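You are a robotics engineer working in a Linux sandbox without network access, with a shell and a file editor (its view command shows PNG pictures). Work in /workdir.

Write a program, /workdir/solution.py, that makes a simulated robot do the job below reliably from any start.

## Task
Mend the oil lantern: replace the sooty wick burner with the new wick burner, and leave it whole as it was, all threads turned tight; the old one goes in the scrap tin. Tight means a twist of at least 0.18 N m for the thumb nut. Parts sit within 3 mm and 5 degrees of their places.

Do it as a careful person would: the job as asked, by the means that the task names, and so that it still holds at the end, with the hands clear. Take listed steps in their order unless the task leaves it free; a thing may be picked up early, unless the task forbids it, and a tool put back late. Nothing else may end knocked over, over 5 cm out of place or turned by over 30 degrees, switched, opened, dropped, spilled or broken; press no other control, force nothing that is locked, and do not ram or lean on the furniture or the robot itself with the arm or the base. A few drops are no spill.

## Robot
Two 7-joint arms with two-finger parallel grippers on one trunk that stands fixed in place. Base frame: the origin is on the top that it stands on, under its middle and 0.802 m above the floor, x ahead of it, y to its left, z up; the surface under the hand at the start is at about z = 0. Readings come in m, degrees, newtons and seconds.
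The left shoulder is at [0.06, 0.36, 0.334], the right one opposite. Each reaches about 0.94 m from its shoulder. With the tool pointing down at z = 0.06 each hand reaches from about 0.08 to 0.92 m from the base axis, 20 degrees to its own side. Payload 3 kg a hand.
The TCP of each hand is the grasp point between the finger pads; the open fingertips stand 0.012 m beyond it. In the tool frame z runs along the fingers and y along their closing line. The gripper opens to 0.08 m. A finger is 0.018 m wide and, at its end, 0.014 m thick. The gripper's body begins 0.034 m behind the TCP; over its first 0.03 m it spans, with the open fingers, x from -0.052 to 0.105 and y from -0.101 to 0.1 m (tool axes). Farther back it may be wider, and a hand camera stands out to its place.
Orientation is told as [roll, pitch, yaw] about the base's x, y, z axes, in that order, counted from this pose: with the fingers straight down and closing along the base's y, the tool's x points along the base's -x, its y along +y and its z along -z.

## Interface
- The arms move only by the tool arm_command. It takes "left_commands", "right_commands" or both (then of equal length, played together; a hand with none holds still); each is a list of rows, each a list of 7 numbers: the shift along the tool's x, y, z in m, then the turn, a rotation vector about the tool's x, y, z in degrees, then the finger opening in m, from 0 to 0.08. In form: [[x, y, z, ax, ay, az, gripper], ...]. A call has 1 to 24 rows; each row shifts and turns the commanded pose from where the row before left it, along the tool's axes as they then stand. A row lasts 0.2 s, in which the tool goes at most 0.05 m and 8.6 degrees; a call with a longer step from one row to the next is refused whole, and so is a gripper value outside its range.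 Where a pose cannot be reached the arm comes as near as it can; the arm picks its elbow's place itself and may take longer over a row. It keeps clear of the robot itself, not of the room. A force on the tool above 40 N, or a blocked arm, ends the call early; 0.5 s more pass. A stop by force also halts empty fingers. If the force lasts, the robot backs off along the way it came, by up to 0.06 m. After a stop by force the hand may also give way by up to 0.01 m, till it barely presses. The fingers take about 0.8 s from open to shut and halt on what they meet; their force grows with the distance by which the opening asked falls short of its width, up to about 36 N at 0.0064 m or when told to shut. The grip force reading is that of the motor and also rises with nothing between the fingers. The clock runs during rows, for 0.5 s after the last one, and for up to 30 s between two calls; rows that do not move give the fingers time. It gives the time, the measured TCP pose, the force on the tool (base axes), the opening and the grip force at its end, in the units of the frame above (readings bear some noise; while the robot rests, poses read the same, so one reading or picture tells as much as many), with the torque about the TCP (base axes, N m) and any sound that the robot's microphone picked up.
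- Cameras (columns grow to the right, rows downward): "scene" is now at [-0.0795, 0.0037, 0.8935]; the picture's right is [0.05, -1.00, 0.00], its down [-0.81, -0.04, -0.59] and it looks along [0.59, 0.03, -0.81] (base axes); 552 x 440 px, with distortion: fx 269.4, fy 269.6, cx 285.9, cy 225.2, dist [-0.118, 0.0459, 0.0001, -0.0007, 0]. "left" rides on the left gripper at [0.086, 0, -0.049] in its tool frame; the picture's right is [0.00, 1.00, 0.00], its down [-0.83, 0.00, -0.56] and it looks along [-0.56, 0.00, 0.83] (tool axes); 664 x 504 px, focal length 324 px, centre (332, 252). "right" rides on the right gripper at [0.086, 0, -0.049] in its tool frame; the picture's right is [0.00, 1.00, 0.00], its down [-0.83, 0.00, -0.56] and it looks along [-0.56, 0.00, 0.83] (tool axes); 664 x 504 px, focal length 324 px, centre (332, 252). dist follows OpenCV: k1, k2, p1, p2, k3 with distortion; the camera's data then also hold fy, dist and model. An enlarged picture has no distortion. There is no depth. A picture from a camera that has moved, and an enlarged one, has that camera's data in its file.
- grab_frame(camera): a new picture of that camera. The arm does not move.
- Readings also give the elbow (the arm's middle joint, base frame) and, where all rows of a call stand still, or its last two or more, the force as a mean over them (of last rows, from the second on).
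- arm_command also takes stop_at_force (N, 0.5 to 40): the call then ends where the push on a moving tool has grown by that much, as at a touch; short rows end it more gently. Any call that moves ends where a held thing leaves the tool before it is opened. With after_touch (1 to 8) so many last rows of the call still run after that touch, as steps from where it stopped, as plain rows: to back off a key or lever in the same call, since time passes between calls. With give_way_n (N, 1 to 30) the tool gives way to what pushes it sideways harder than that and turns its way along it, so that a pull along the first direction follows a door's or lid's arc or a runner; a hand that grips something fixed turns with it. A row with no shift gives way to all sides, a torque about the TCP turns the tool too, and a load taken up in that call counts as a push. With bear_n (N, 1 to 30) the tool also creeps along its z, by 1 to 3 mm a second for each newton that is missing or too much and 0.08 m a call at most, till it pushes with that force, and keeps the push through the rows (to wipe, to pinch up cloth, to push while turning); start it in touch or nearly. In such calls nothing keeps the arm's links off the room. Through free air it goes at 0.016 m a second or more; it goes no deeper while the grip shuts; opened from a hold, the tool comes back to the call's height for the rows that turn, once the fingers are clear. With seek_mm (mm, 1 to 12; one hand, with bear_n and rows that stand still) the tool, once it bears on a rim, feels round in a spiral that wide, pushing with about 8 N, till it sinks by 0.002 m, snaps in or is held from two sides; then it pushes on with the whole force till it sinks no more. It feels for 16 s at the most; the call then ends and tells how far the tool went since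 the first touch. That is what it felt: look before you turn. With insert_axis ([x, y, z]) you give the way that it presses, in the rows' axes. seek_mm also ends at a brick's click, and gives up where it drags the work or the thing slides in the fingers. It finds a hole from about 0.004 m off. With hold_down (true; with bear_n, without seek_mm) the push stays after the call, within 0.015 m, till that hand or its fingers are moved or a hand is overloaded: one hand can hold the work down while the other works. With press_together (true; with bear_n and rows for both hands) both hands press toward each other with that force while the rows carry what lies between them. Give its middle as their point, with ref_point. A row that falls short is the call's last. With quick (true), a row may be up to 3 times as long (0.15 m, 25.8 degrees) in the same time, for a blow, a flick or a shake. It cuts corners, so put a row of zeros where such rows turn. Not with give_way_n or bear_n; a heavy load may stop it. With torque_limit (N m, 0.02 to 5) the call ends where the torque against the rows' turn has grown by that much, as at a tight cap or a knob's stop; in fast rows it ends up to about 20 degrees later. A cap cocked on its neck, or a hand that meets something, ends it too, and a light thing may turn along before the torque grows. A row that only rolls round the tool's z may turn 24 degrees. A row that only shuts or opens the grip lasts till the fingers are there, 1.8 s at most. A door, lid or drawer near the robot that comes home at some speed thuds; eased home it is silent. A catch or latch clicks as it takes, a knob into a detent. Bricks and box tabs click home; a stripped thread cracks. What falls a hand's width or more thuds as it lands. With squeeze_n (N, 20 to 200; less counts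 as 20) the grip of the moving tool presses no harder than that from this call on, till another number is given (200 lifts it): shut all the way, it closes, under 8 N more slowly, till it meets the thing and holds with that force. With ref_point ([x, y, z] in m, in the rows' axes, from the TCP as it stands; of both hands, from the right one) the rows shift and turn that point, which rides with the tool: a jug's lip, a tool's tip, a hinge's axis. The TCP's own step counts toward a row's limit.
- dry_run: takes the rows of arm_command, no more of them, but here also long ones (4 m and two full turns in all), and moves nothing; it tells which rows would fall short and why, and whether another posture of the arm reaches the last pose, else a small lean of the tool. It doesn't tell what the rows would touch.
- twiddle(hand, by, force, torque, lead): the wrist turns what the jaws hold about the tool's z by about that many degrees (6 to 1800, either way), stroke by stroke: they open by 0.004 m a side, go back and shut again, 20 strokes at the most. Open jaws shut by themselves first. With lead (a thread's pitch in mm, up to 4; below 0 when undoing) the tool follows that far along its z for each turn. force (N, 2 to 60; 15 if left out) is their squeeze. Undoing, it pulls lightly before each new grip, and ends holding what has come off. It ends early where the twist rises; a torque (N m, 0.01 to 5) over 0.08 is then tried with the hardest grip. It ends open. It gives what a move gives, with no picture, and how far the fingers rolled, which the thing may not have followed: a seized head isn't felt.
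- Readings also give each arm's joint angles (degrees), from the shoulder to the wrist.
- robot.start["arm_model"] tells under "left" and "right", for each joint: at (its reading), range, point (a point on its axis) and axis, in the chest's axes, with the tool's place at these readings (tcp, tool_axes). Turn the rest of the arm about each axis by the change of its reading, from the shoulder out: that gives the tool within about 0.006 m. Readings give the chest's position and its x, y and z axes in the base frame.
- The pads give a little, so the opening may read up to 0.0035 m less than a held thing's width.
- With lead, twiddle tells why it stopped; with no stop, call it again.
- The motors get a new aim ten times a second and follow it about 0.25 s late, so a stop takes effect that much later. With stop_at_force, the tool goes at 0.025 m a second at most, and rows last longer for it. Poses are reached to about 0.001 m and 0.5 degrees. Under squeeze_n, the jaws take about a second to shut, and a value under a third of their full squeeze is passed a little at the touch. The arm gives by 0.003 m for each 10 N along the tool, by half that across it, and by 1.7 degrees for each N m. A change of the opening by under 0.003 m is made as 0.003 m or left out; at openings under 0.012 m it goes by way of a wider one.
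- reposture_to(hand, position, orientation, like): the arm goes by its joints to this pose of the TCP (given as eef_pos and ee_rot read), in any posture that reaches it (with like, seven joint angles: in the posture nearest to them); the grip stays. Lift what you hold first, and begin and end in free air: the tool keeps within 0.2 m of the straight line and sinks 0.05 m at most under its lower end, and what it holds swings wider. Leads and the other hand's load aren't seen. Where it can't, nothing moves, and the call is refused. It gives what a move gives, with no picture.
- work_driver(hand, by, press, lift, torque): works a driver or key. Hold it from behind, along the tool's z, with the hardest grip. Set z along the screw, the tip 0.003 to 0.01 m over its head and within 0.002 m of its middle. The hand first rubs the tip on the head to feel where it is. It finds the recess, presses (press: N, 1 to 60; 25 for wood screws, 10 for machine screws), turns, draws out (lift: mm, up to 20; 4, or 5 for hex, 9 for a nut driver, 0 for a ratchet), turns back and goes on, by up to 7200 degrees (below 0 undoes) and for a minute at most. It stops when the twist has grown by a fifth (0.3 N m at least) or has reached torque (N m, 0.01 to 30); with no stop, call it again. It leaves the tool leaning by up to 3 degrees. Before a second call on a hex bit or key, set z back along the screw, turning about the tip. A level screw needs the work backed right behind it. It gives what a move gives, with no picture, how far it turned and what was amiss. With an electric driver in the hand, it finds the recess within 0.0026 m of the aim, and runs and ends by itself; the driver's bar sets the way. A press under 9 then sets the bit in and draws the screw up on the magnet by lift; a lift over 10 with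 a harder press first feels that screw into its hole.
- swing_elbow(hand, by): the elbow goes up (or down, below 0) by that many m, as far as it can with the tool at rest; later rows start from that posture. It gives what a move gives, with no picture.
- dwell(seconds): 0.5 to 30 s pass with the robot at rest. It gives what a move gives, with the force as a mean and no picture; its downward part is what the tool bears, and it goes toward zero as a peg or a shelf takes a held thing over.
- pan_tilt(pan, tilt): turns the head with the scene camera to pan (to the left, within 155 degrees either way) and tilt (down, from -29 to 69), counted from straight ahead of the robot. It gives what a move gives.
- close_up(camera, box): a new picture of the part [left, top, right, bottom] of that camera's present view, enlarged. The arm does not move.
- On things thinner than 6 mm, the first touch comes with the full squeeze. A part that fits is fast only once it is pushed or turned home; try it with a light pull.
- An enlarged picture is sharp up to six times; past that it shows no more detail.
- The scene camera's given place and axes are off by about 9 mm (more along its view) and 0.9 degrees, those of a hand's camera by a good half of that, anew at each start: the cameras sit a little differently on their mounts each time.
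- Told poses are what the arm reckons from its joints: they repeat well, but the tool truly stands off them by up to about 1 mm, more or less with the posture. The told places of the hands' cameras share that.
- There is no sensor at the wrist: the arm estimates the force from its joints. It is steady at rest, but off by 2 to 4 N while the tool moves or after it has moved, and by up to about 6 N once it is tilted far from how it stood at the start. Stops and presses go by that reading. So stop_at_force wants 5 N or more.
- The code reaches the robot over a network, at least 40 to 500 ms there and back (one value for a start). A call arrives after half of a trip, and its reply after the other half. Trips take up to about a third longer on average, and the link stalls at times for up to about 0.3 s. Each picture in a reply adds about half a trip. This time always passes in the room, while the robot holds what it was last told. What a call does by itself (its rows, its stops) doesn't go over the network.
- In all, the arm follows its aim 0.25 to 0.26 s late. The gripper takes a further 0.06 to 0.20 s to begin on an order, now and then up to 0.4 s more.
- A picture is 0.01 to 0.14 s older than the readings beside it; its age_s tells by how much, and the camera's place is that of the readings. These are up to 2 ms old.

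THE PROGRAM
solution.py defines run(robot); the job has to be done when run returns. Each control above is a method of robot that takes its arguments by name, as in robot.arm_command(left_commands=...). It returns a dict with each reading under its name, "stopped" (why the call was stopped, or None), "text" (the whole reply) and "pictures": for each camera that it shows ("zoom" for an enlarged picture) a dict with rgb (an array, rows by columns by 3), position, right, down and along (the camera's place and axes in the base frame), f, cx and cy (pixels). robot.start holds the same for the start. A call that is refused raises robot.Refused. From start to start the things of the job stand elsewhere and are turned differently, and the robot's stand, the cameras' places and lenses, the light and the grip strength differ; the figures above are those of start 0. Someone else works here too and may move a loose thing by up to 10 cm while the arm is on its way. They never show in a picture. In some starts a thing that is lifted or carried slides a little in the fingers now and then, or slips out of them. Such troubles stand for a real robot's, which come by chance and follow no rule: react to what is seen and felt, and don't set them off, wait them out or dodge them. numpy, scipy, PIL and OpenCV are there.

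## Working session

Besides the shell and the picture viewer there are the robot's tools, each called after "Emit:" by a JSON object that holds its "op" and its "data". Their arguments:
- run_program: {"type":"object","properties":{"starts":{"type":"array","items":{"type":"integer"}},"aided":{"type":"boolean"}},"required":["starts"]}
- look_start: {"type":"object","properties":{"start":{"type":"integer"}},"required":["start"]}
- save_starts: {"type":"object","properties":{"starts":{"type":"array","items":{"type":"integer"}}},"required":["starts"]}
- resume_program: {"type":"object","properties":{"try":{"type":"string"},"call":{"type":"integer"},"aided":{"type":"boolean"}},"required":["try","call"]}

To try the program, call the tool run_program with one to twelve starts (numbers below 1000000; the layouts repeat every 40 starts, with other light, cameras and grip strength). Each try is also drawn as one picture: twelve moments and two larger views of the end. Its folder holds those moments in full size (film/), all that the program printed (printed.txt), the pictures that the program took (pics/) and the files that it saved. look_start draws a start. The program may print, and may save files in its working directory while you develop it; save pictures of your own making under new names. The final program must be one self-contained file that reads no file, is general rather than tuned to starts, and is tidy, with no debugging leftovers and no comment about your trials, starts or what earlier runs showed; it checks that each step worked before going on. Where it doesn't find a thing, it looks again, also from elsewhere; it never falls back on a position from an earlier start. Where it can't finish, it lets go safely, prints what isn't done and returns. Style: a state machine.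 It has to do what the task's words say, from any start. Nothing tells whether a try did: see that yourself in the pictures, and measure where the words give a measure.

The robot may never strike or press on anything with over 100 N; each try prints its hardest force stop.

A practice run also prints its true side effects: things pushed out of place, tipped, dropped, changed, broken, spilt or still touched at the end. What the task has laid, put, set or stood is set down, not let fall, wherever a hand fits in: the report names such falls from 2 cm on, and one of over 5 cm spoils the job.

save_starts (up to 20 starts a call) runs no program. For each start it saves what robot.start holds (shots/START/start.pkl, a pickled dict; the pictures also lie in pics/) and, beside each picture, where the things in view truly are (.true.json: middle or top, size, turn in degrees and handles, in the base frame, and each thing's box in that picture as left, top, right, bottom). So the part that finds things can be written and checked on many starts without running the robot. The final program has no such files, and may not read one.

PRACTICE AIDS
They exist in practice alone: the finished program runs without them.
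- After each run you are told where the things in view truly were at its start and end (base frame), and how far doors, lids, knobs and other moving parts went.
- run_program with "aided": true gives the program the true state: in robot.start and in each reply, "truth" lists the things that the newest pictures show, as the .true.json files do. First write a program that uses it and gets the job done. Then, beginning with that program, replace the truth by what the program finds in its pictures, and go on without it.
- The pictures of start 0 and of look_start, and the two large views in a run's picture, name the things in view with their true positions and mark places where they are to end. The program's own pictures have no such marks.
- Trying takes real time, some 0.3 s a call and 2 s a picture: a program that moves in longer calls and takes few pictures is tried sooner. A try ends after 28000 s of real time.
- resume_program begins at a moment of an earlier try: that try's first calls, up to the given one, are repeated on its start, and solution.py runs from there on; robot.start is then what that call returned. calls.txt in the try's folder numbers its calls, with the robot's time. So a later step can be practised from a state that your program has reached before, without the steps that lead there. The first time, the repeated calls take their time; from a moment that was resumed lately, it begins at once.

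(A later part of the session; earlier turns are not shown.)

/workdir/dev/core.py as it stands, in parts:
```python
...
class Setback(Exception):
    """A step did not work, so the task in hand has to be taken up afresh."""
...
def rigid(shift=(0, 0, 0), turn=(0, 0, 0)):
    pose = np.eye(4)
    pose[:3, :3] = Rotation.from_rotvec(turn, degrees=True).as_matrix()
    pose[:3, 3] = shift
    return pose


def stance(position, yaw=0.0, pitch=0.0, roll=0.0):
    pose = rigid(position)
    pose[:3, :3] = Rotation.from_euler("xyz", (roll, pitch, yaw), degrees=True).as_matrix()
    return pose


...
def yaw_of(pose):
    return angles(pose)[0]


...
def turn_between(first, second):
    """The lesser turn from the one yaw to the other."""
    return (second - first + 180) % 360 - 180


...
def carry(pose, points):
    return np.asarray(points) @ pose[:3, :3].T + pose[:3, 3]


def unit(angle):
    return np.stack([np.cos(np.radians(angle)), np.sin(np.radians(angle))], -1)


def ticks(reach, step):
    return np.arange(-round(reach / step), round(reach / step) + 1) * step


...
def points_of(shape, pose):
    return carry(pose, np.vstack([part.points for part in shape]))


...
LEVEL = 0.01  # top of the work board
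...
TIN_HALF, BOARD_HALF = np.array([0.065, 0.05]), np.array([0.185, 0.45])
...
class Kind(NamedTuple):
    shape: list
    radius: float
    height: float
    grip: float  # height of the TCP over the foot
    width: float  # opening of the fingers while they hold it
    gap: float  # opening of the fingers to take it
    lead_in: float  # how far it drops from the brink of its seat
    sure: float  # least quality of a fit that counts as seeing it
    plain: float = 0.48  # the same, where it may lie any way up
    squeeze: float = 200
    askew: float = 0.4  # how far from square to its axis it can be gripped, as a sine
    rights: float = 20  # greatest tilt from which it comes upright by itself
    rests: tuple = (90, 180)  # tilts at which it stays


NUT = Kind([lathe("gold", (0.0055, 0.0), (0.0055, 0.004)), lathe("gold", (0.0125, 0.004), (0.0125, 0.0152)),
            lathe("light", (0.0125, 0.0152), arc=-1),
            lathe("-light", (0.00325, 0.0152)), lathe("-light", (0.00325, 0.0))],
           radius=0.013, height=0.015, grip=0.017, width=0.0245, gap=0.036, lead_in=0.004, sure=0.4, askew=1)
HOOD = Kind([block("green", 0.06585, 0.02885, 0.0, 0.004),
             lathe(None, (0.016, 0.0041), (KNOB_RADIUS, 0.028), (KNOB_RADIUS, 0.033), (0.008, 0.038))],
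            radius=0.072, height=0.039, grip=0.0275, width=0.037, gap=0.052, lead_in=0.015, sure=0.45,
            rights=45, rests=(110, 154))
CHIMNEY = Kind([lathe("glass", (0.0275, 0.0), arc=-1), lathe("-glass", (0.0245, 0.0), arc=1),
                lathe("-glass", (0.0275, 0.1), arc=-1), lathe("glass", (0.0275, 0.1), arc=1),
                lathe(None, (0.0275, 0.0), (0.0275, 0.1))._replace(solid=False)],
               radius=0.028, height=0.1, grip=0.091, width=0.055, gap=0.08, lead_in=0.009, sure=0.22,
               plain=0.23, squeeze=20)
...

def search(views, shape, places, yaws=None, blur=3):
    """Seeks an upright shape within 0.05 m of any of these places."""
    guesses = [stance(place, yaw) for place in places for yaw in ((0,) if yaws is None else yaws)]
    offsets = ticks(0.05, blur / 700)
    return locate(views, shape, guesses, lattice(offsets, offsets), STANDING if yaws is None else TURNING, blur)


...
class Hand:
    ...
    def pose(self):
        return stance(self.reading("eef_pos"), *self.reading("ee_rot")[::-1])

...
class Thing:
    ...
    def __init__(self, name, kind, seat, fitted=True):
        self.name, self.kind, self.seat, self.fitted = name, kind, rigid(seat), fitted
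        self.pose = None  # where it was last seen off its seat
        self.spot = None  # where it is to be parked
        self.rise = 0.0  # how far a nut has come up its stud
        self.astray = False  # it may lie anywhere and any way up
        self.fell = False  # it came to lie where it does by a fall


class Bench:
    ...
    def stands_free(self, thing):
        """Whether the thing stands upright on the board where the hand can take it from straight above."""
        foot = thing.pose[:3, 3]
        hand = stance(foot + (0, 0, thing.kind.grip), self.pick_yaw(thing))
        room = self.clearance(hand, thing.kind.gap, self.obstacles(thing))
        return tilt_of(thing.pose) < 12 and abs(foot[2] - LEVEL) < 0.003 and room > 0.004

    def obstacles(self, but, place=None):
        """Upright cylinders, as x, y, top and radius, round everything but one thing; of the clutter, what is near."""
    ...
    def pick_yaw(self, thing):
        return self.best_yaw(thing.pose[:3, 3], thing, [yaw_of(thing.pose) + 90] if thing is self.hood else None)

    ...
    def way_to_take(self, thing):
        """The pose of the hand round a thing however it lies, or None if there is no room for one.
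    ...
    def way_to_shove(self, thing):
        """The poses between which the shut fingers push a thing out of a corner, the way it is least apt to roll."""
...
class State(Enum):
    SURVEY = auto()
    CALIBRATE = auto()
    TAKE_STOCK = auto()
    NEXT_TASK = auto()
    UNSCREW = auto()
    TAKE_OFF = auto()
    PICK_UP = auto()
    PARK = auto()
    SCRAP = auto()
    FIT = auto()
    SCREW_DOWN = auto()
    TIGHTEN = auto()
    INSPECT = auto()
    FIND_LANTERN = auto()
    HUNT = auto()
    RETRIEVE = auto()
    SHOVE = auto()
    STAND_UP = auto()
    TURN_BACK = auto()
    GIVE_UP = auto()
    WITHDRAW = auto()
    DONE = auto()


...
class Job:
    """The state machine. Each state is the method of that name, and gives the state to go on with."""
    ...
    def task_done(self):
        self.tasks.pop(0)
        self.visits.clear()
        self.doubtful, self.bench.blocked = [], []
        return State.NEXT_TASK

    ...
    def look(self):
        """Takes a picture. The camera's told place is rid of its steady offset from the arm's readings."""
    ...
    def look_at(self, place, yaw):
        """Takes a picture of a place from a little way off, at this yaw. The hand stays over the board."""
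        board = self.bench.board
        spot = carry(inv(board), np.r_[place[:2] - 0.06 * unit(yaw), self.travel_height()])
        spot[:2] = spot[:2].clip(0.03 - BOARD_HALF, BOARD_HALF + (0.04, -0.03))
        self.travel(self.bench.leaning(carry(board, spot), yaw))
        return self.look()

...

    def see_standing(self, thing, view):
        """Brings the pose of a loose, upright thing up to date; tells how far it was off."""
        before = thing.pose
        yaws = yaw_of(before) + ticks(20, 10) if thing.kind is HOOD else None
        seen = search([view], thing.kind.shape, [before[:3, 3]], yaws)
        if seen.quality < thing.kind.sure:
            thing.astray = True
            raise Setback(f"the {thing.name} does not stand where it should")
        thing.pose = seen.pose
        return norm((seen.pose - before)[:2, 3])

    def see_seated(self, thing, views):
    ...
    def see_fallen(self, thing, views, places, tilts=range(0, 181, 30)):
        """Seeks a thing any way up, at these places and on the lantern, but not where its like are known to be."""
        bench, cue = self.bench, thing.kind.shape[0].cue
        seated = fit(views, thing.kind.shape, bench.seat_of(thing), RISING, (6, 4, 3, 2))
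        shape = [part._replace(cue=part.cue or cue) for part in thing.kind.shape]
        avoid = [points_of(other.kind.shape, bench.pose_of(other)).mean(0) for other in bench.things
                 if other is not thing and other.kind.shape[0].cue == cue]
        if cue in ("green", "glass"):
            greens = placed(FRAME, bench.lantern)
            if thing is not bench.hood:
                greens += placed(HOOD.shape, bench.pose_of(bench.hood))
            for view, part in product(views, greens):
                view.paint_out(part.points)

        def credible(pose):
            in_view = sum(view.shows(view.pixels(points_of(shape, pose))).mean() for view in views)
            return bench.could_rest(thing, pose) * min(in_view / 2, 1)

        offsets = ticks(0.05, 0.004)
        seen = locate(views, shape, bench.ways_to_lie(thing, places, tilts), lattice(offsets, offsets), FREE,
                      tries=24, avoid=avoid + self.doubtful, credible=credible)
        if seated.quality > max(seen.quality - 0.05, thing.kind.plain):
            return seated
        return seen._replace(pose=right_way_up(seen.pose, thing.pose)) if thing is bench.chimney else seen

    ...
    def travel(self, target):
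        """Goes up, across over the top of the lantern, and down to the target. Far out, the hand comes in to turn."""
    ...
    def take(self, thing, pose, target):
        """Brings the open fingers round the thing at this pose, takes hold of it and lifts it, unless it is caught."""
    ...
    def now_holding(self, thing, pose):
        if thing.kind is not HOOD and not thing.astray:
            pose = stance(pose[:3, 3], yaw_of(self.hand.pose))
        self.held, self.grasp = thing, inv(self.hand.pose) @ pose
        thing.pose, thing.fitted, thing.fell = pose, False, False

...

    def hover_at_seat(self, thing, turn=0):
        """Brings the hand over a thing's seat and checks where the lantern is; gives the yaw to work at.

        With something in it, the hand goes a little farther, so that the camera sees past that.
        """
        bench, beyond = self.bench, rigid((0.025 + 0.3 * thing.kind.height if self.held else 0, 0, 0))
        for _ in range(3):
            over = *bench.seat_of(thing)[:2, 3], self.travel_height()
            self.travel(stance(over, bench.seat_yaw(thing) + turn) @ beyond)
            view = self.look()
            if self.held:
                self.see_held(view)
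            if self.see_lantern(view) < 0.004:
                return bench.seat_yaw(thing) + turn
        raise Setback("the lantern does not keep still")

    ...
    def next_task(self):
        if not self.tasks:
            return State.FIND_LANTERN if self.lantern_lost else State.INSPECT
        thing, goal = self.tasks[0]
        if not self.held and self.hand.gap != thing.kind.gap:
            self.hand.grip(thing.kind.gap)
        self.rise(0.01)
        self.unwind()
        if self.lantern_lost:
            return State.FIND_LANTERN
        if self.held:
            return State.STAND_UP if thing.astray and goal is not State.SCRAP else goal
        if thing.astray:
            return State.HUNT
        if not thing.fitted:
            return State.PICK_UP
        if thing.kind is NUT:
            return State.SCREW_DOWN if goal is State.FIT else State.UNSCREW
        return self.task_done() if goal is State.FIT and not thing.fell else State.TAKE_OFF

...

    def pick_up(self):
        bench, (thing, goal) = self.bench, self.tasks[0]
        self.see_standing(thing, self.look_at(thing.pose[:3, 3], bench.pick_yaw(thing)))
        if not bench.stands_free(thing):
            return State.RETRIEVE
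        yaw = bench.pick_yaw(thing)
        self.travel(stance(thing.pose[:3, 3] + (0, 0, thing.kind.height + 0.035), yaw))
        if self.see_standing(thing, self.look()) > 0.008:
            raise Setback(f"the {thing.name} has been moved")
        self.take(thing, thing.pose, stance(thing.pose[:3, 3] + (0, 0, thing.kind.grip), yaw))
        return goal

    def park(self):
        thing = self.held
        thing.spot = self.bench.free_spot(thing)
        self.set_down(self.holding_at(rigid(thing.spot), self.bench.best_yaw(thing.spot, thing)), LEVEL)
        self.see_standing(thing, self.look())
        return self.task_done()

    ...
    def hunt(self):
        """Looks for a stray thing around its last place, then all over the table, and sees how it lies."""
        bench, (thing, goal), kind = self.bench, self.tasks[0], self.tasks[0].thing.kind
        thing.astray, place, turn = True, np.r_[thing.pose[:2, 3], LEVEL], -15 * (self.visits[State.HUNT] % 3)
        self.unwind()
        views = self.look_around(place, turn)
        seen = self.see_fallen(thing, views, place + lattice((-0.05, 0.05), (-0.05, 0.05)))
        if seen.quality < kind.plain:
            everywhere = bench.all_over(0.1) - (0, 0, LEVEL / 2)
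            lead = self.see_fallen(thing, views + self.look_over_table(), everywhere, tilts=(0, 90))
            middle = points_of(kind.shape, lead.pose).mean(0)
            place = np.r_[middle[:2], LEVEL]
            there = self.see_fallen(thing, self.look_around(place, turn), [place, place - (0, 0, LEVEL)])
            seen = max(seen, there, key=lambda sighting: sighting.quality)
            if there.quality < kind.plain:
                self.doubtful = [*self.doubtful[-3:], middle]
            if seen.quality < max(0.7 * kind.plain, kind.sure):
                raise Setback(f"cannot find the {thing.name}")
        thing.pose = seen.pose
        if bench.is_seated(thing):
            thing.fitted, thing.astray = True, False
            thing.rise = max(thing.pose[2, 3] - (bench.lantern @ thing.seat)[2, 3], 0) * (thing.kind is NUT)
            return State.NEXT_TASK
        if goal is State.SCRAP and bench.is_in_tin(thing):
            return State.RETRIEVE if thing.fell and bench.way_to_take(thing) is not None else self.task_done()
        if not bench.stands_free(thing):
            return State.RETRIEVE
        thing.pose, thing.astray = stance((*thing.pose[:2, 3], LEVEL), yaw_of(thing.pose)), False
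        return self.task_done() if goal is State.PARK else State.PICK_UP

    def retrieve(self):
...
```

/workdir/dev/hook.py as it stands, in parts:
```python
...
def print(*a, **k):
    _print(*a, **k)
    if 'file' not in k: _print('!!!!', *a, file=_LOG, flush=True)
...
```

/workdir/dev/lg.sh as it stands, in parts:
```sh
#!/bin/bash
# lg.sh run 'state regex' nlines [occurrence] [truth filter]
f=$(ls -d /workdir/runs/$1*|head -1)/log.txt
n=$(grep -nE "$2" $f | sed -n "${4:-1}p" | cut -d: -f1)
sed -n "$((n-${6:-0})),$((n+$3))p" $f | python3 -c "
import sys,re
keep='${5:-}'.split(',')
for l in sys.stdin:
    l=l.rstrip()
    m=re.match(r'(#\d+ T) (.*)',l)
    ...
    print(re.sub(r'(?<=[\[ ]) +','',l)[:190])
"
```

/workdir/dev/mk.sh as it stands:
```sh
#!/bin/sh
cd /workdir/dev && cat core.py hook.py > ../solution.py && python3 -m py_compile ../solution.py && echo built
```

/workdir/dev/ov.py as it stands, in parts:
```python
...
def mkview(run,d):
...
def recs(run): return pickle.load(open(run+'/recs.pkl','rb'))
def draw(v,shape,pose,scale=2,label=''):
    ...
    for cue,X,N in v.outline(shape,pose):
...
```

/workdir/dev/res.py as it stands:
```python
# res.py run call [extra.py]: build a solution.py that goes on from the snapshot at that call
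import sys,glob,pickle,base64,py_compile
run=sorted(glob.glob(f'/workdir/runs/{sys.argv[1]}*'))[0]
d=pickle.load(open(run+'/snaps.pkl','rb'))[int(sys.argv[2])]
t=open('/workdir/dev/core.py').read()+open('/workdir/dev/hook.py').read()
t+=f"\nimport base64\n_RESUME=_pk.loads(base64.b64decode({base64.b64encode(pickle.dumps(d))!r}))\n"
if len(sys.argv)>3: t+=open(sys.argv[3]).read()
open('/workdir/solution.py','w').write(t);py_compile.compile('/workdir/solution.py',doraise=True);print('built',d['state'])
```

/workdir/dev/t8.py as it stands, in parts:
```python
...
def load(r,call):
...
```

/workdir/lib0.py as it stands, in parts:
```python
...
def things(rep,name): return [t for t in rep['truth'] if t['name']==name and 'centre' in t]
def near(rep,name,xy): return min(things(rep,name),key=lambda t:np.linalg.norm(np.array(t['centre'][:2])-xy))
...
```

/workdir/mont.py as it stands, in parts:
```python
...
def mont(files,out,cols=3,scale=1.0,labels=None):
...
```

```bash
cd /workdir/dev; ./lg.sh 051_start99 '== PICK_UP chimney' 48 1 ch | sed 's/J[-0-9,]*//; s/e\[[^]]*\] \[[^]]*\]//; s/F\[.*//' | grep -v NEXT_TASK
```

```text
== PICK_UP chimney t=596 call 301
#302 598s r 11r (445.7,-263.3,203.0) y14.1  
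#303 T ch(502,-250,10 y159)
 [94] see_standing.search [303] (502.2,-249.4,10.0) y0.0 q0.39 0.0s
#304 600s r 6r (502.3,-249.4,203.0) y14.1  
#305 602s r 6r (502.2,-249.3,145.0) y14.1  
#306 T ch(580,-222,10 y166)
 [95] see_standing.search [306] (530.5,-227.5,10.0) y0.0 q0.09 0.1s
!!!! PICK_UP: the chimney does not stand where it should
#307 605s r 10r (502.1,-249.2,203.0) y13.9 p-0.1 r0.0  
== HUNT chimney t=605 call 307
#308 609s r 16r (482.7,-192.7,203.0) y-70.9  
#309 T ch(580,-222,10 y166)
#310 614s r 19r (455.7,-287.2,203.0) y39.1  
#311 T ch(580,-222,10 y166)
#312 618s r 19r (553.7,-280.2,203.0) y149.1  
#313 T ch(580,-222,10 y166)
 [96] see_fallen.fit [309, 311, 313] (682.6,-175.5,53.4) y130.3 q0.08 0.1s tilt0 head0 mid[683. -176. 103.]
 [97] see_fallen.locate [309, 311, 313] (581.1,-220.5,9.7) y89.2 p-0.7 r-1.0 q0.44 18.8s tilt1 head-148 mid[580. -221. 60.]
== PICK_UP chimney t=618 call 313
#314 643s r 22r (523.2,-236.1,203.0) y15.0  
#315 T ch(580,-222,10 y166)
 [98] see_standing.search [315] (622.0,-194.6,10.0) y0.0 q0.23 0.0s
#316 645s r 7r (622.0,-194.6,203.0) y26.4  
#317 647s r 6r (622.1,-194.6,145.0) y26.4  
#318 T ch(580,-222,10 y166)
 [99] see_standing.search [318] (582.0,-220.4,10.0) y0.0 q0.31 0.0s
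!!!! PICK_UP: the chimney has been moved
#319 650s r 10r (622.2,-195.0,203.0) y26.3 p0.1 r0.0  
== PICK_UP chimney t=650 call 319
#320 652s r 7r (524.0,-235.9,203.0) y15.0  
#321 T ch(580,-222,10 y166)
 [100] see_standing.search [321] (620.5,-193.1,10.0) y0.0 q0.23 0.0s
#322 654s r 7r (620.5,-193.0,203.0) y26.6  
#323 656s r 6r (620.5,-193.1,145.0) y26.6  
#324 T ch(580,-222,10 y166)
 [101] see_standing.search [324] (582.1,-220.4,10.0) y0.0 q0.32 0.0s
!!!! PICK_UP: the chimney has been moved
#325 659s r 10r (620.4,-192.9,203.0) y26.5 p0.2 r-0.2  
== PICK_UP chimney t=659 call 325
#326 661s r 7r (524.2,-235.9,203.0) y15.0  
#327 T ch(580,-222,10 y166)
 [102] see_standing.search [327] (621.7,-194.3,10.0) y0.0 q0.27 0.0s
#328 664s r 7r (621.6,-194.3,203.0) y26.5  
#329 666s r 6r (621.7,-194.3,145.0) y26.4  
#330 T ch(580,-222,10 y166)
```

```bash
cd /workdir/dev; python3 ov.py 2 0.5 051_start99/98,99,94,97:1
```

```text
(no output)
```

View /workdir/v/m1.png

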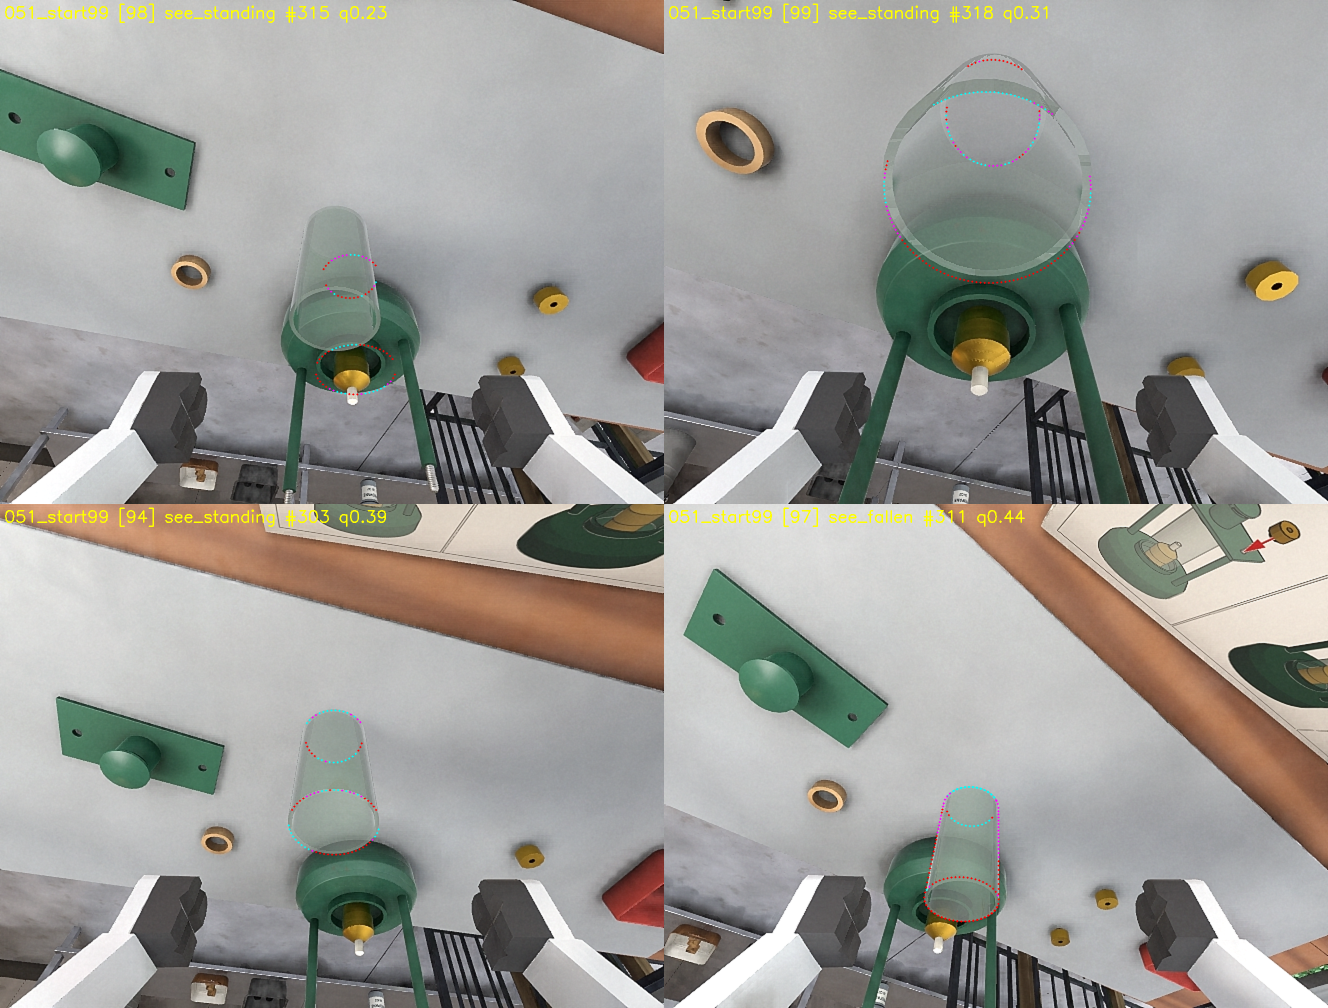

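```bash
cd /workdir/dev; python3 - <<'E'
s=open('core.py').read()
def rep(a,b):
    global s
    assert s.count(a)==1,(s.count(a),a)
    s=s.replace(a,b)
rep('''def search(views, shape, places, yaws=None, blur=3):
    """Seeks an upright shape within 0.05 m of any of these places."""''','''def search(views, shape, places, yaws=None, blur=3, reach=0.05):
    """Seeks an upright shape within reach of any of these places."""''')
rep("offsets = ticks(0.05, blur / 700)","offsets = ticks(reach, blur / 700)")
rep('''        """Brings the pose of a loose, upright thing up to date; tells how far it was off."""
        before = thing.pose
        yaws = yaw_of(before) + ticks(20, 10) if thing.kind is HOOD else None
        seen = search([view], thing.kind.shape, [before[:3, 3]], yaws)
        if seen.quality < thing.kind.sure:
            thing.astray = True
            raise Setback(f"the {thing.name} does not stand where it should")
        thing.pose = seen.pose
        return norm((seen.pose - before)[:2, 3])
''','''        """Checks that a loose, upright thing stands about where it should, and brings its pose up to date."""
        yaws = yaw_of(thing.pose) + ticks(20, 10) if thing.kind is HOOD else None
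        seen = search([view], thing.kind.shape, [thing.pose[:3, 3]], yaws, reach=0.013)
        if seen.quality < thing.kind.sure or norm((seen.pose - thing.pose)[:2, 3]) > leeway:
            thing.astray = True
            thing.missed += 1
            raise Setback(f"the {thing.name} does not stand where it should")
        thing.pose = seen.pose
''')
rep("def see_standing(self, thing, view):","def see_standing(self, thing, view, leeway=0.02):")
rep('''        self.fell = False  # it came to lie where it does by a fall
''','''        self.fell = False  # it came to lie where it does by a fall
        self.missed = 0  # how often it was looked for in vain since it was last held
''')
rep("thing.pose, thing.fitted, thing.fell = pose, False, False","thing.pose, thing.fitted, thing.fell, thing.missed = pose, False, False, 0")
rep('''        if not bench.stands_free(thing):
            return State.RETRIEVE
        yaw = bench.pick_yaw(thing)
''','''        if not bench.stands_free(thing):
            thing.missed += 1
            return State.HUNT
        yaw = bench.pick_yaw(thing)
''')
rep('''        if self.see_standing(thing, self.look()) > 0.008:
            raise Setback(f"the {thing.name} has been moved")
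''','''        self.see_standing(thing, self.look(), leeway=0.008)
''')
rep('''        if not bench.stands_free(thing):
            return State.RETRIEVE
        thing.pose, thing.astray''','''        if thing.missed > 1 or not bench.stands_free(thing):
            return State.RETRIEVE
        thing.pose, thing.astray''')
open('core.py','w').write(s)
E
cat > t25.py <<'E'
# offsets of see_standing results from their priors
import glob,pickle,numpy as np,collections
D=collections.defaultdict(list)
for f in sorted(glob.glob('/workdir/runs/04[56]*/recs.pkl')+glob.glob('/workdir/runs/05[01]*/recs.pkl')):
    for r in pickle.load(open(f,'rb')):
        if r['who']=='see_standing' and '99' not in f:
            k=r['shape'][0][1]+str(len(r['shape']))
            D[k].append((np.linalg.norm(r['pose'][:2,3]-r['args'][0][0][:2])*1000,r['q']))
for k,v in D.items():
    v=np.array(v); near=v[v[:,0]<20]
    print(k,len(v),'off',np.round(np.sort(near[:,0])[-6:],1),'q',np.round(np.sort(near[:,1])[:6],2),'far',np.round(v[v[:,0]>=20],2).tolist())
E
python3 t25.py; cat > x7.py <<'E'

_td = Job.task_done
def _td2(s):
    r = _td(s); return State.WITHDRAW
Job.task_done = _td2
E
python3 res.py 051_start99 307 x7.py
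```

```text
gold5 306 off [1.1 1.2 1.3 1.4 1.5 1.5] q [0.59 0.62 0.62 0.63 0.63 0.63] far [[48.82, 0.15], [55.67, 0.87]]
green2 144 off [1.  1.1 1.1 1.1 1.1 1.2] q [0.84 0.9  0.9  0.9  0.9  0.9 ] far [[62.42, 0.13], [71.84, 0.13]]
glass5 146 off [3.1 3.2 3.3 3.3 3.4 3.5] q [0.23 0.23 0.24 0.25 0.26 0.27] far [[58.41, 0.25], [52.52, 0.47], [51.56, 0.32]]
soot3 46 off [3.4 3.7 3.8 4.  4.1 4.1] q [0.75 0.75 0.75 0.75 0.76 0.76] far []
gold3 110 off [1.1 1.3 1.3 1.8 1.8 1.9] q [0.56 0.59 0.6  0.6  0.6  0.6 ] far [[65.03, 0.05], [61.54, 0.09], [64.26, 0.65], [75.14, 0.05], [66.94, 0.0]]
built hunt
```

Emit:
{"op": "resume_program", "data": {"try": "051_start99", "call": 307, "aided": true}}

```text
start 99: the program ran to its end; ended at 866 s after 70 calls; force stops 0; side effects: none; picture: runs/052_start99/film.png
truly, at the start (base frame, m): lantern base middle [0.686, -0.18, 0.088], turned 127.0 degrees; new wick burner middle [0.51, -0.067, 0.033], turned 135.0 degrees; glass chimney middle [0.686, -0.18, 0.1], turned 127.0 degrees; lantern hood middle [0.686, -0.18, 0.17], turned 127.0 degrees; thumb nut middle [0.718, -0.221, 0.163], turned 127.0 degrees; thumb nut middle [0.655, -0.138, 0.163], turned 127.0 degrees; sooty wick burner middle [0.686, -0.18, 0.073], turned 127.0 degrees; scrap tin top [0.594, 0.191, 0.014], turned 91.0 degrees; scrap tin middle [0.594, 0.191, 0.025], turned 91.0 degrees; lantern leaflet middle [0.25, -0.131, 0.133], turned 97.0 degrees; grey work board middle [0.584, -0.139, 0.01], turned 91.0 degrees
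truly, at the end (base frame, m): lantern base middle [0.683, -0.177, 0.088], turned 130.0 degrees; new wick burner middle [0.683, -0.177, 0.073], turned 87.0 degrees; glass chimney middle [0.684, -0.177, 0.1], turned 67.0 degrees; lantern hood middle [0.554, -0.409, 0.029], turned 84.0 degrees; thumb nut middle [0.687, 0.013, 0.018], turned 66.0 degrees; thumb nut middle [0.588, -0.01, 0.018], turned 100.0 degrees; sooty wick burner middle [0.596, 0.193, 0.037], turned 146.0 degrees; scrap tin top [0.594, 0.191, 0.014], turned 91.0 degrees; lantern leaflet middle [0.25, -0.131, 0.133], turned 97.0 degrees
PICK_UP: the chimney does not stand where it should
PICK_UP: the chimney does not stand where it should
```

```bash
cd /workdir/dev; cat > t26.py <<'E'
import glob,pickle,re,numpy as np
from ov import *
full=[p._replace(cue=p.cue or 'glass') for p in CHIMNEY.shape]
rows=[];held=[]
for f in sorted(glob.glob('/workdir/runs/04[56]*')+glob.glob('/workdir/runs/05[01]*')):
    log=open(f+'/log.txt').read()
    for r in recs(f):
        if r['shape'][0][1]!='glass': continue
        if r['who']=='see_held': held.append((r['q'],f[-11:]))
        if r['who']!='see_standing': continue
        d=r['views'][0]; m=re.search(rf"#{d['n']} T.* ch\((-?\d+),(-?\d+),10 y-?\d+\)",log)
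        if not m: continue
        t=np.array([int(m[1])/1e3,int(m[2])/1e3,LEVEL]); v=mkview(f,d); row=[]
        for sh in (CHIMNEY.shape,full):
            s=search([v],sh,[t+(0.002,-0.002,0)],reach=0.013)
            e=(s.pose[:2,3]-t[:2])@d['hand'][:2,:2]*1000
            false=max(search([v],sh,[t+np.r_[0.065*unit(a),0]],reach=0.013).quality for a in range(0,360,60))
            row+=[s.quality,*e,false]
        rows.append(row+[d['hand'][2,3],int(f.split('start')[1])])
R=np.array(rows); np.save('t26.npy',R); np.set_printoptions(precision=2)
for name,sel in (('far',R[:,8]>0.17),('near',R[:,8]<=0.17)):
    for k in (0,4):
        X=R[sel]; print(name,'sides' if k else 'plain',len(X),'q',np.percentile(X[:,k],[0,5,25,50,100]),'ex',np.percentile(X[:,k+1],[0,50,100]),'ey',np.percentile(X[:,k+2],[0,50,100]),'false',np.percentile(X[:,k+3],[50,90,100]))
print(sorted(held)[:10])
E
python3 t26.py
```

```text
far plain 66 q [0.22 0.22 0.32 0.44 0.59] ex [-0.5   1.03  2.89] ey [-1.44  0.32  2.09] false [0.14 0.21 0.25]
far sides 66 q [0.21 0.22 0.32 0.5  0.59] ex [-0.5   0.88  2.34] ey [-2.11  0.23  2.18] false [0.14 0.21 0.25]
near plain 111 q [0.22 0.27 0.3  0.32 0.65] ex [-1.09  2.33  3.6 ] ey [-1.49  0.43  2.24] false [0.12 0.17 0.19]
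near sides 111 q [0.2  0.22 0.44 0.57 0.72] ex [-1.25 -0.03  2.89] ey [-0.78  0.29  3.28] false [0.13 0.17 0.2 ]
[(np.float64(0.3493975903614458), '046_start82'), (np.float64(0.35), '050_start85'), (np.float64(0.36363636363636365), '046_start79'), (np.float64(0.391304347826087), '050_start94'), (np.float64(0.4186046511627907), '045_start66'), (np.float64(0.42162162162162165), '045_start68'), (np.float64(0.4367816091954023), '045_start63'), (np.float64(0.4444444444444444), '050_start87'), (np.float64(0.453551912568306), '050_start90'), (np.float64(0.4734042553191489), '051_start96')]
```

```bash
cd /workdir/dev; cat > t27.py <<'E'
import glob,pickle,re,numpy as np
from ov import *
full=[p._replace(cue=p.cue or 'glass') for p in CHIMNEY.shape]
def cases():
  for f in sorted(glob.glob('/workdir/runs/04[56]*')+glob.glob('/workdir/runs/05[01]*')):
    log=open(f+'/log.txt').read(); seen=set()
    for r in recs(f):
        if r['shape'][0][1]!='glass' or r['who']!='see_standing': continue
        d=r['views'][0]; m=re.search(rf"#{d['n']} T.* ch\((-?\d+),(-?\d+),10 y-?\d+\)",log)
        if not m: continue
        t=np.array([int(m[1])/1e3,int(m[2])/1e3,LEVEL]); key=tuple(np.round((d['hand'][:3,3]-t)*100))
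        if key in seen: continue
        seen.add(key); yield f,d,t
if __name__=='__main__':
    out=[]
    for f,d,t in cases():
        if np.linalg.norm(d['hand'][:2,3]-t[:2])>0.08 or (d['hand'][2,3]<0.17 and np.linalg.norm(d['hand'][:2,3]-t[:2])>0.01): continue
        v=mkview(f,d); s=search([v],full,[t+(0.002,-0.002,0)],reach=0.013); out.append((s.quality,f,d,s.pose))
    out.sort(key=lambda o:o[0]); print([(round(o[0],2),o[1][-11:],round(o[2]['hand'][2,3],2)) for o in out[:14]])
    ims=[];used=set()
    for q,f,d,p in out:
        if f in used: continue
        used.add(f); ims.append(draw(mkview(f,d),full,p,label=f'{f[-11:]} q{q:.2f}')[150:850,300:1000])
        if len(ims)==6: break
    mont(ims,'/workdir/v/m1.png',3,0.6)
E
python3 t27.py
```

```text
[(np.float64(0.25), '045_start70', np.float64(0.14)), (np.float64(0.27), '045_start62', np.float64(0.14)), (np.float64(0.27), '051_start95', np.float64(0.14)), (np.float64(0.27), '51_start100', np.float64(0.15)), (np.float64(0.28), '045_start67', np.float64(0.15)), (np.float64(0.3), '050_start86', np.float64(0.15)), (np.float64(0.3), '045_start62', np.float64(0.15)), (np.float64(0.31), '045_start59', np.float64(0.15)), (np.float64(0.32), '050_start86', np.float64(0.2)), (np.float64(0.32), '051_start97', np.float64(0.2)), (np.float64(0.32), '045_start62', np.float64(0.2)), (np.float64(0.33), '051_start99', np.float64(0.15)), (np.float64(0.34), '51_start102', np.float64(0.2)), (np.float64(0.36), '051_start97', np.float64(0.14))]
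```

View /workdir/v/m1.png

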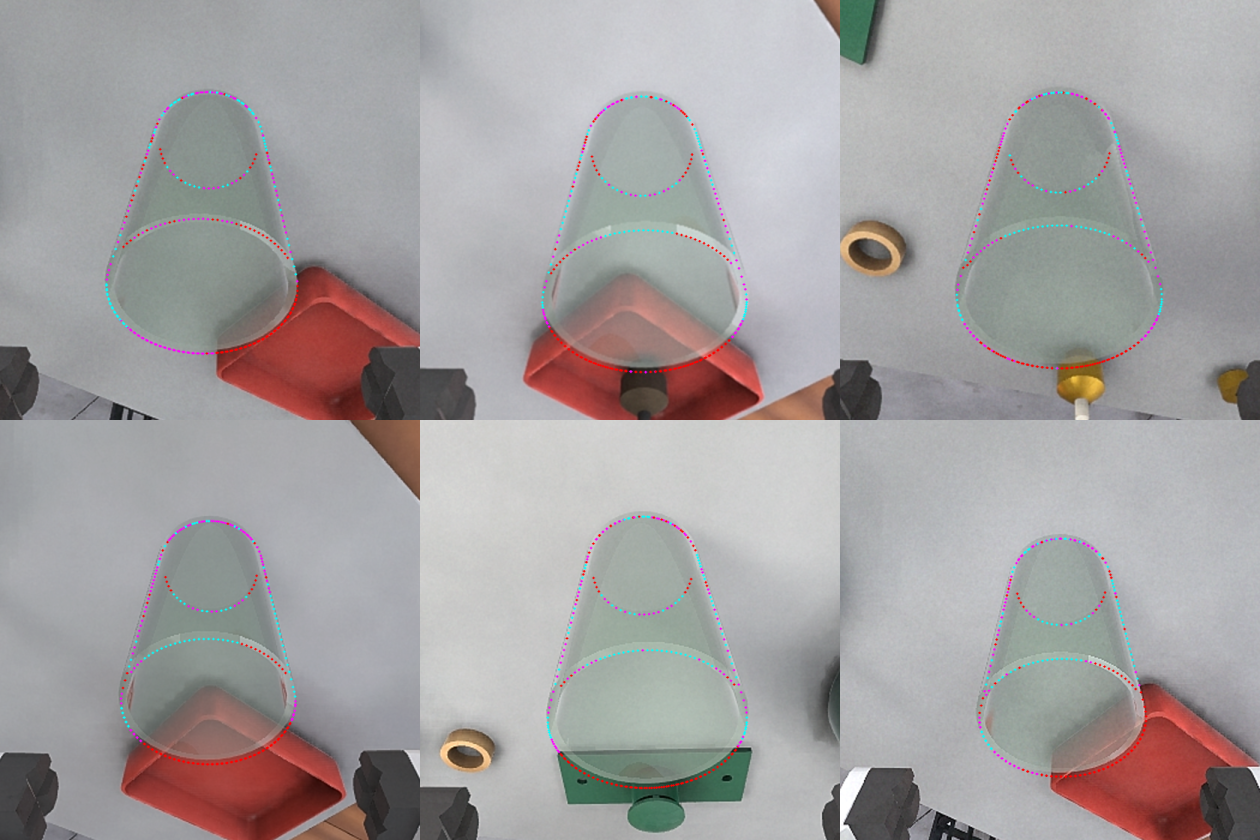

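```bash
cd /workdir/dev; python3 - <<'E'
s=open('core.py').read()
def rep(a,b):
    global s
    assert s.count(a)==1,(s.count(a),a)
    s=s.replace(a,b)
rep('''    rests: tuple = (90, 180)  # tilts at which it stays
''','''    rests: tuple = (90, 180)  # tilts at which it stays

    @property
    def silhouette(self):
        """The shape with all of its parts showing, as they do against the bare board."""
        return [part._replace(cue=part.cue or self.shape[0].cue) for part in self.shape]
''')
rep("seen = search([view], thing.kind.shape, [thing.pose[:3, 3]], yaws, reach=0.013)","seen = search([view], thing.kind.silhouette, [thing.pose[:3, 3]], yaws, reach=0.013)")
rep('''        bench, cue = self.bench, thing.kind.shape[0].cue
''','''        bench, shape, cue = self.bench, thing.kind.silhouette, thing.kind.shape[0].cue
''')
rep('''        shape = [part._replace(cue=part.cue or cue) for part in thing.kind.shape]
''','')
a=s.index('    def pick_up(self):');b=s.index('    def park(self):')
s=s[:a]+'''    def pick_up(self):
        """Takes a standing thing after two looks. If it hardly shows from here, the hunt's views have to do."""
        bench, (thing, goal) = self.bench, self.tasks[0]
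        if thing.missed < 2:
            self.see_standing(thing, self.look_at(thing.pose[:3, 3], bench.pick_yaw(thing)))
            if not bench.stands_free(thing):
                thing.missed += 1
                return State.HUNT
        yaw = bench.pick_yaw(thing)
        self.travel(stance(thing.pose[:3, 3] + (0, 0, thing.kind.height + 0.035), yaw))
        if thing.missed < 2:
            self.see_standing(thing, self.look(), leeway=0.008)
        self.take(thing, thing.pose, stance(thing.pose[:3, 3] + (0, 0, thing.kind.grip), yaw))
        return goal

'''+s[b:]
rep("        if thing.missed > 1 or not bench.stands_free(thing):","        if not bench.stands_free(thing):")
open('core.py','w').write(s)
E
cat > t28.py <<'E'
import glob,re,numpy as np
from ov import *
R=[]
for f in sorted(glob.glob('/workdir/runs/05[01]*')):
    for r in recs(f):
        if r['shape'][0][1]!='green' or r['who']!='see_standing' or r['q']<0.5: continue
        v=mkview(f,r['views'][0]); p=r['pose']
        s=search([v],HOOD.silhouette,[p[:3,3]+(0.002,0.002,0)],yaw_of(p)+3+ticks(20,10),reach=0.013)
        R.append((s.quality,norm((s.pose-p)[:2,3])*1000,abs(turn_between(yaw_of(p),yaw_of(s.pose)))))
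print(np.percentile(R,[0,50,100],axis=0))
E
python3 t28.py
```

```text
[[0.7471 0.0003 0.    ]
 [0.7971 0.007  0.0013]
 [0.8684 0.0949 0.0423]]
```

```bash
cd /workdir/dev; python3 - <<'E'
s=open('core.py').read()
def rep(a,b):
    global s
    assert s.count(a)==1,(s.count(a),a)
    s=s.replace(a,b)
a=s.index('    def pick_up(self):');b=s.index('    def park(self):')
s=s[:a]+'''    def approach(self):
        """Looks at a standing thing from a little way off, and again from right above it."""
        thing = self.tasks[0].thing
        self.see_standing(thing, self.look_at(thing.pose[:3, 3], self.bench.pick_yaw(thing)))
        if not self.bench.stands_free(thing):
            thing.missed += 1
            return State.HUNT
        self.hover_over(thing)
        self.see_standing(thing, self.look(), leeway=0.008)
        return State.PICK_UP

    def pick_up(self):
        thing, goal = self.tasks[0]
        self.take(thing, thing.pose, stance(thing.pose[:3, 3] + (0, 0, thing.kind.grip), yaw_of(self.hand.aim)))
        return goal

'''+s[b:]
rep("    PICK_UP = auto()\n","    APPROACH = auto()\n    PICK_UP = auto()\n")
rep('''        if not thing.fitted:
            return State.PICK_UP''','''        if not thing.fitted:
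            return State.APPROACH''')
rep('''        return self.task_done() if goal is State.PARK else State.PICK_UP
''','''        if goal is State.PARK:
            return self.task_done()
        if thing.missed < 2:
            return State.APPROACH
        self.hover_over(thing)  # it hardly shows in a single view, so the views from all round have to do
        return State.PICK_UP
''')
rep('''    def hover_at_seat(self''','''    def hover_over(self, thing):
        self.travel(stance(thing.pose[:3, 3] + (0, 0, thing.kind.height + 0.035), self.bench.pick_yaw(thing)))

    def hover_at_seat(self''')
open('core.py','w').write(s)
E
awk 'length>120' core.py; python3 res.py 051_start99 307 x7.py
```

```text
built hunt
```

Emit:
{"op": "resume_program", "data": {"try": "051_start99", "call": 307, "aided": true}}

```text
start 99: the program ran to its end; ended at 693 s after 30 calls; force stops 0; side effects: none; picture: runs/053_start99/film.png
truly, at the start (base frame, m): lantern base middle [0.686, -0.18, 0.088], turned 127.0 degrees; new wick burner middle [0.51, -0.067, 0.033], turned 135.0 degrees; glass chimney middle [0.686, -0.18, 0.1], turned 127.0 degrees; lantern hood middle [0.686, -0.18, 0.17], turned 127.0 degrees; thumb nut middle [0.718, -0.221, 0.163], turned 127.0 degrees; thumb nut middle [0.655, -0.138, 0.163], turned 127.0 degrees; sooty wick burner middle [0.686, -0.18, 0.073], turned 127.0 degrees; scrap tin top [0.594, 0.191, 0.014], turned 91.0 degrees; scrap tin middle [0.594, 0.191, 0.025], turned 91.0 degrees; lantern leaflet middle [0.25, -0.131, 0.133], turned 97.0 degrees; grey work board middle [0.584, -0.139, 0.01], turned 91.0 degrees
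truly, at the end (base frame, m): lantern base middle [0.683, -0.177, 0.088], turned 130.0 degrees; new wick burner middle [0.682, -0.177, 0.073], turned 87.0 degrees; glass chimney middle [0.684, -0.177, 0.1], turned 136.0 degrees; lantern hood middle [0.554, -0.409, 0.029], turned 84.0 degrees; thumb nut middle [0.687, 0.013, 0.018], turned 66.0 degrees; thumb nut middle [0.588, -0.01, 0.018], turned 100.0 degrees; sooty wick burner middle [0.596, 0.193, 0.037], turned 146.0 degrees; scrap tin top [0.594, 0.191, 0.014], turned 91.0 degrees; lantern leaflet middle [0.25, -0.131, 0.133], turned 97.0 degrees
```

```bash
cd /workdir/dev; cat t8.py | head -30; cat > t29.py <<'E'
import glob,pickle,collections,sys
from core import *
from t8 import load
rng=np.random.default_rng(1); C=collections.Counter()
for f in sorted(glob.glob('/workdir/runs/046*')+glob.glob('/workdir/runs/05[01]*')):
    S=pickle.load(open(f+'/snaps.pkl','rb')); done=set()
    for call,d in S.items():
        if d['state']!='pick_up' or d['tasks'][0][0] in done: continue
        done.add(d['tasks'][0][0])
        b=load(f.split('/')[-1],call); th=b.things[d['tasks'][0][0]]; p0=th.pose.copy()
        for _ in range(4):
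            th.pose=rigid((*rng.uniform(.05,.1)*unit(rng.uniform(0,360)),0))@p0
            pts=points_of(th.kind.shape,th.pose)[::4,:2]; ob=b.obstacles(th)
            if (norm(pts[:,None]-ob[:,:2],axis=2)-ob[:,3]).min()<0.008: continue
            if (abs(carry(inv(b.board),points_of(th.kind.shape,th.pose))[:,:2])>BOARD_HALF).any(): continue
            r='free' if b.stands_free(th) else 'retrieve' if b.way_to_take(th) is not None else 'shove'
            if r=='shove':
                try: b.way_to_shove(th)
                except Setback: r='none'
                print(f[-11:],th.name,r,np.round(th.pose[:2,3],3),'lantern %.3f tin %.3f reach %.3f'%(norm((th.pose-b.lantern)[:2,3]),norm((th.pose-b.tin)[:2,3]),norm(th.pose[:2,3]-b.shoulder)),flush=True)
            C[th.name.split()[-1],r]+=1
print(sorted(C.items()))
E
timeout 550 python3 t29.py
```

```text
from ov import *
import time
def load(r,call):
    S=pickle.load(open(rundir(r)+'/snaps.pkl','rb'))
    d=S[call];b=Bench(np.zeros(2));vars(b).update(d['bench'])
    for t,x in zip(b.things,d['things']): vars(t).update(x)
    return b
if __name__=='__main__':
    b=load('031_start21',283);t=time.time();h=b.way_to_take(b.new);print(coordinates(h),b.clearance(h,b.new),time.time()-t, np.sum(norm(b.clutter-(.657,-.346),axis=1)<.03))
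    for d in sorted(glob.glob('/workdir/runs/031*')):
        r=d.split('/')[-1];b=load(r,24)
        for t in b.things: t.spot=None
        out=[]
        for t in (b.chimney,b.hood,*b.nuts):
            t.spot=b.free_spot(t);out.append(b.open_cells(t)[1].max())
        # all parked
        for t in (b.chimney,b.hood,*b.nuts): t.pose=stance(t.spot);t.fitted=False
        tp=[]
        for t in (b.nuts[0],b.new,b.chimney):
            spot,yaw=b.turning_place(t);place=spot+(0,0,t.kind.grip)
            tp.append((np.round(spot[:2],2),round(yaw),[round(1000*b.clearance(stance(place,yaw,p),t)) for p in PITCHES[[0,-1]]]))
        print(r,np.round(out,3),tp)
046_start71 hood shove [ 0.554 -0.252] lantern 0.110 tin 0.448 reach 0.506
[(('burner', 'free'), 81), (('burner', 'retrieve'), 1), (('chimney', 'free'), 104), (('chimney', 'retrieve'), 4), (('hood', 'free'), 107), (('hood', 'retrieve'), 8), (('hood', 'shove'), 1), (('nut', 'free'), 162), (('nut', 'retrieve'), 45)]
```

```bash
cd /workdir/dev; ./mk.sh; cp core.py core_054.py
```

```text
built
```

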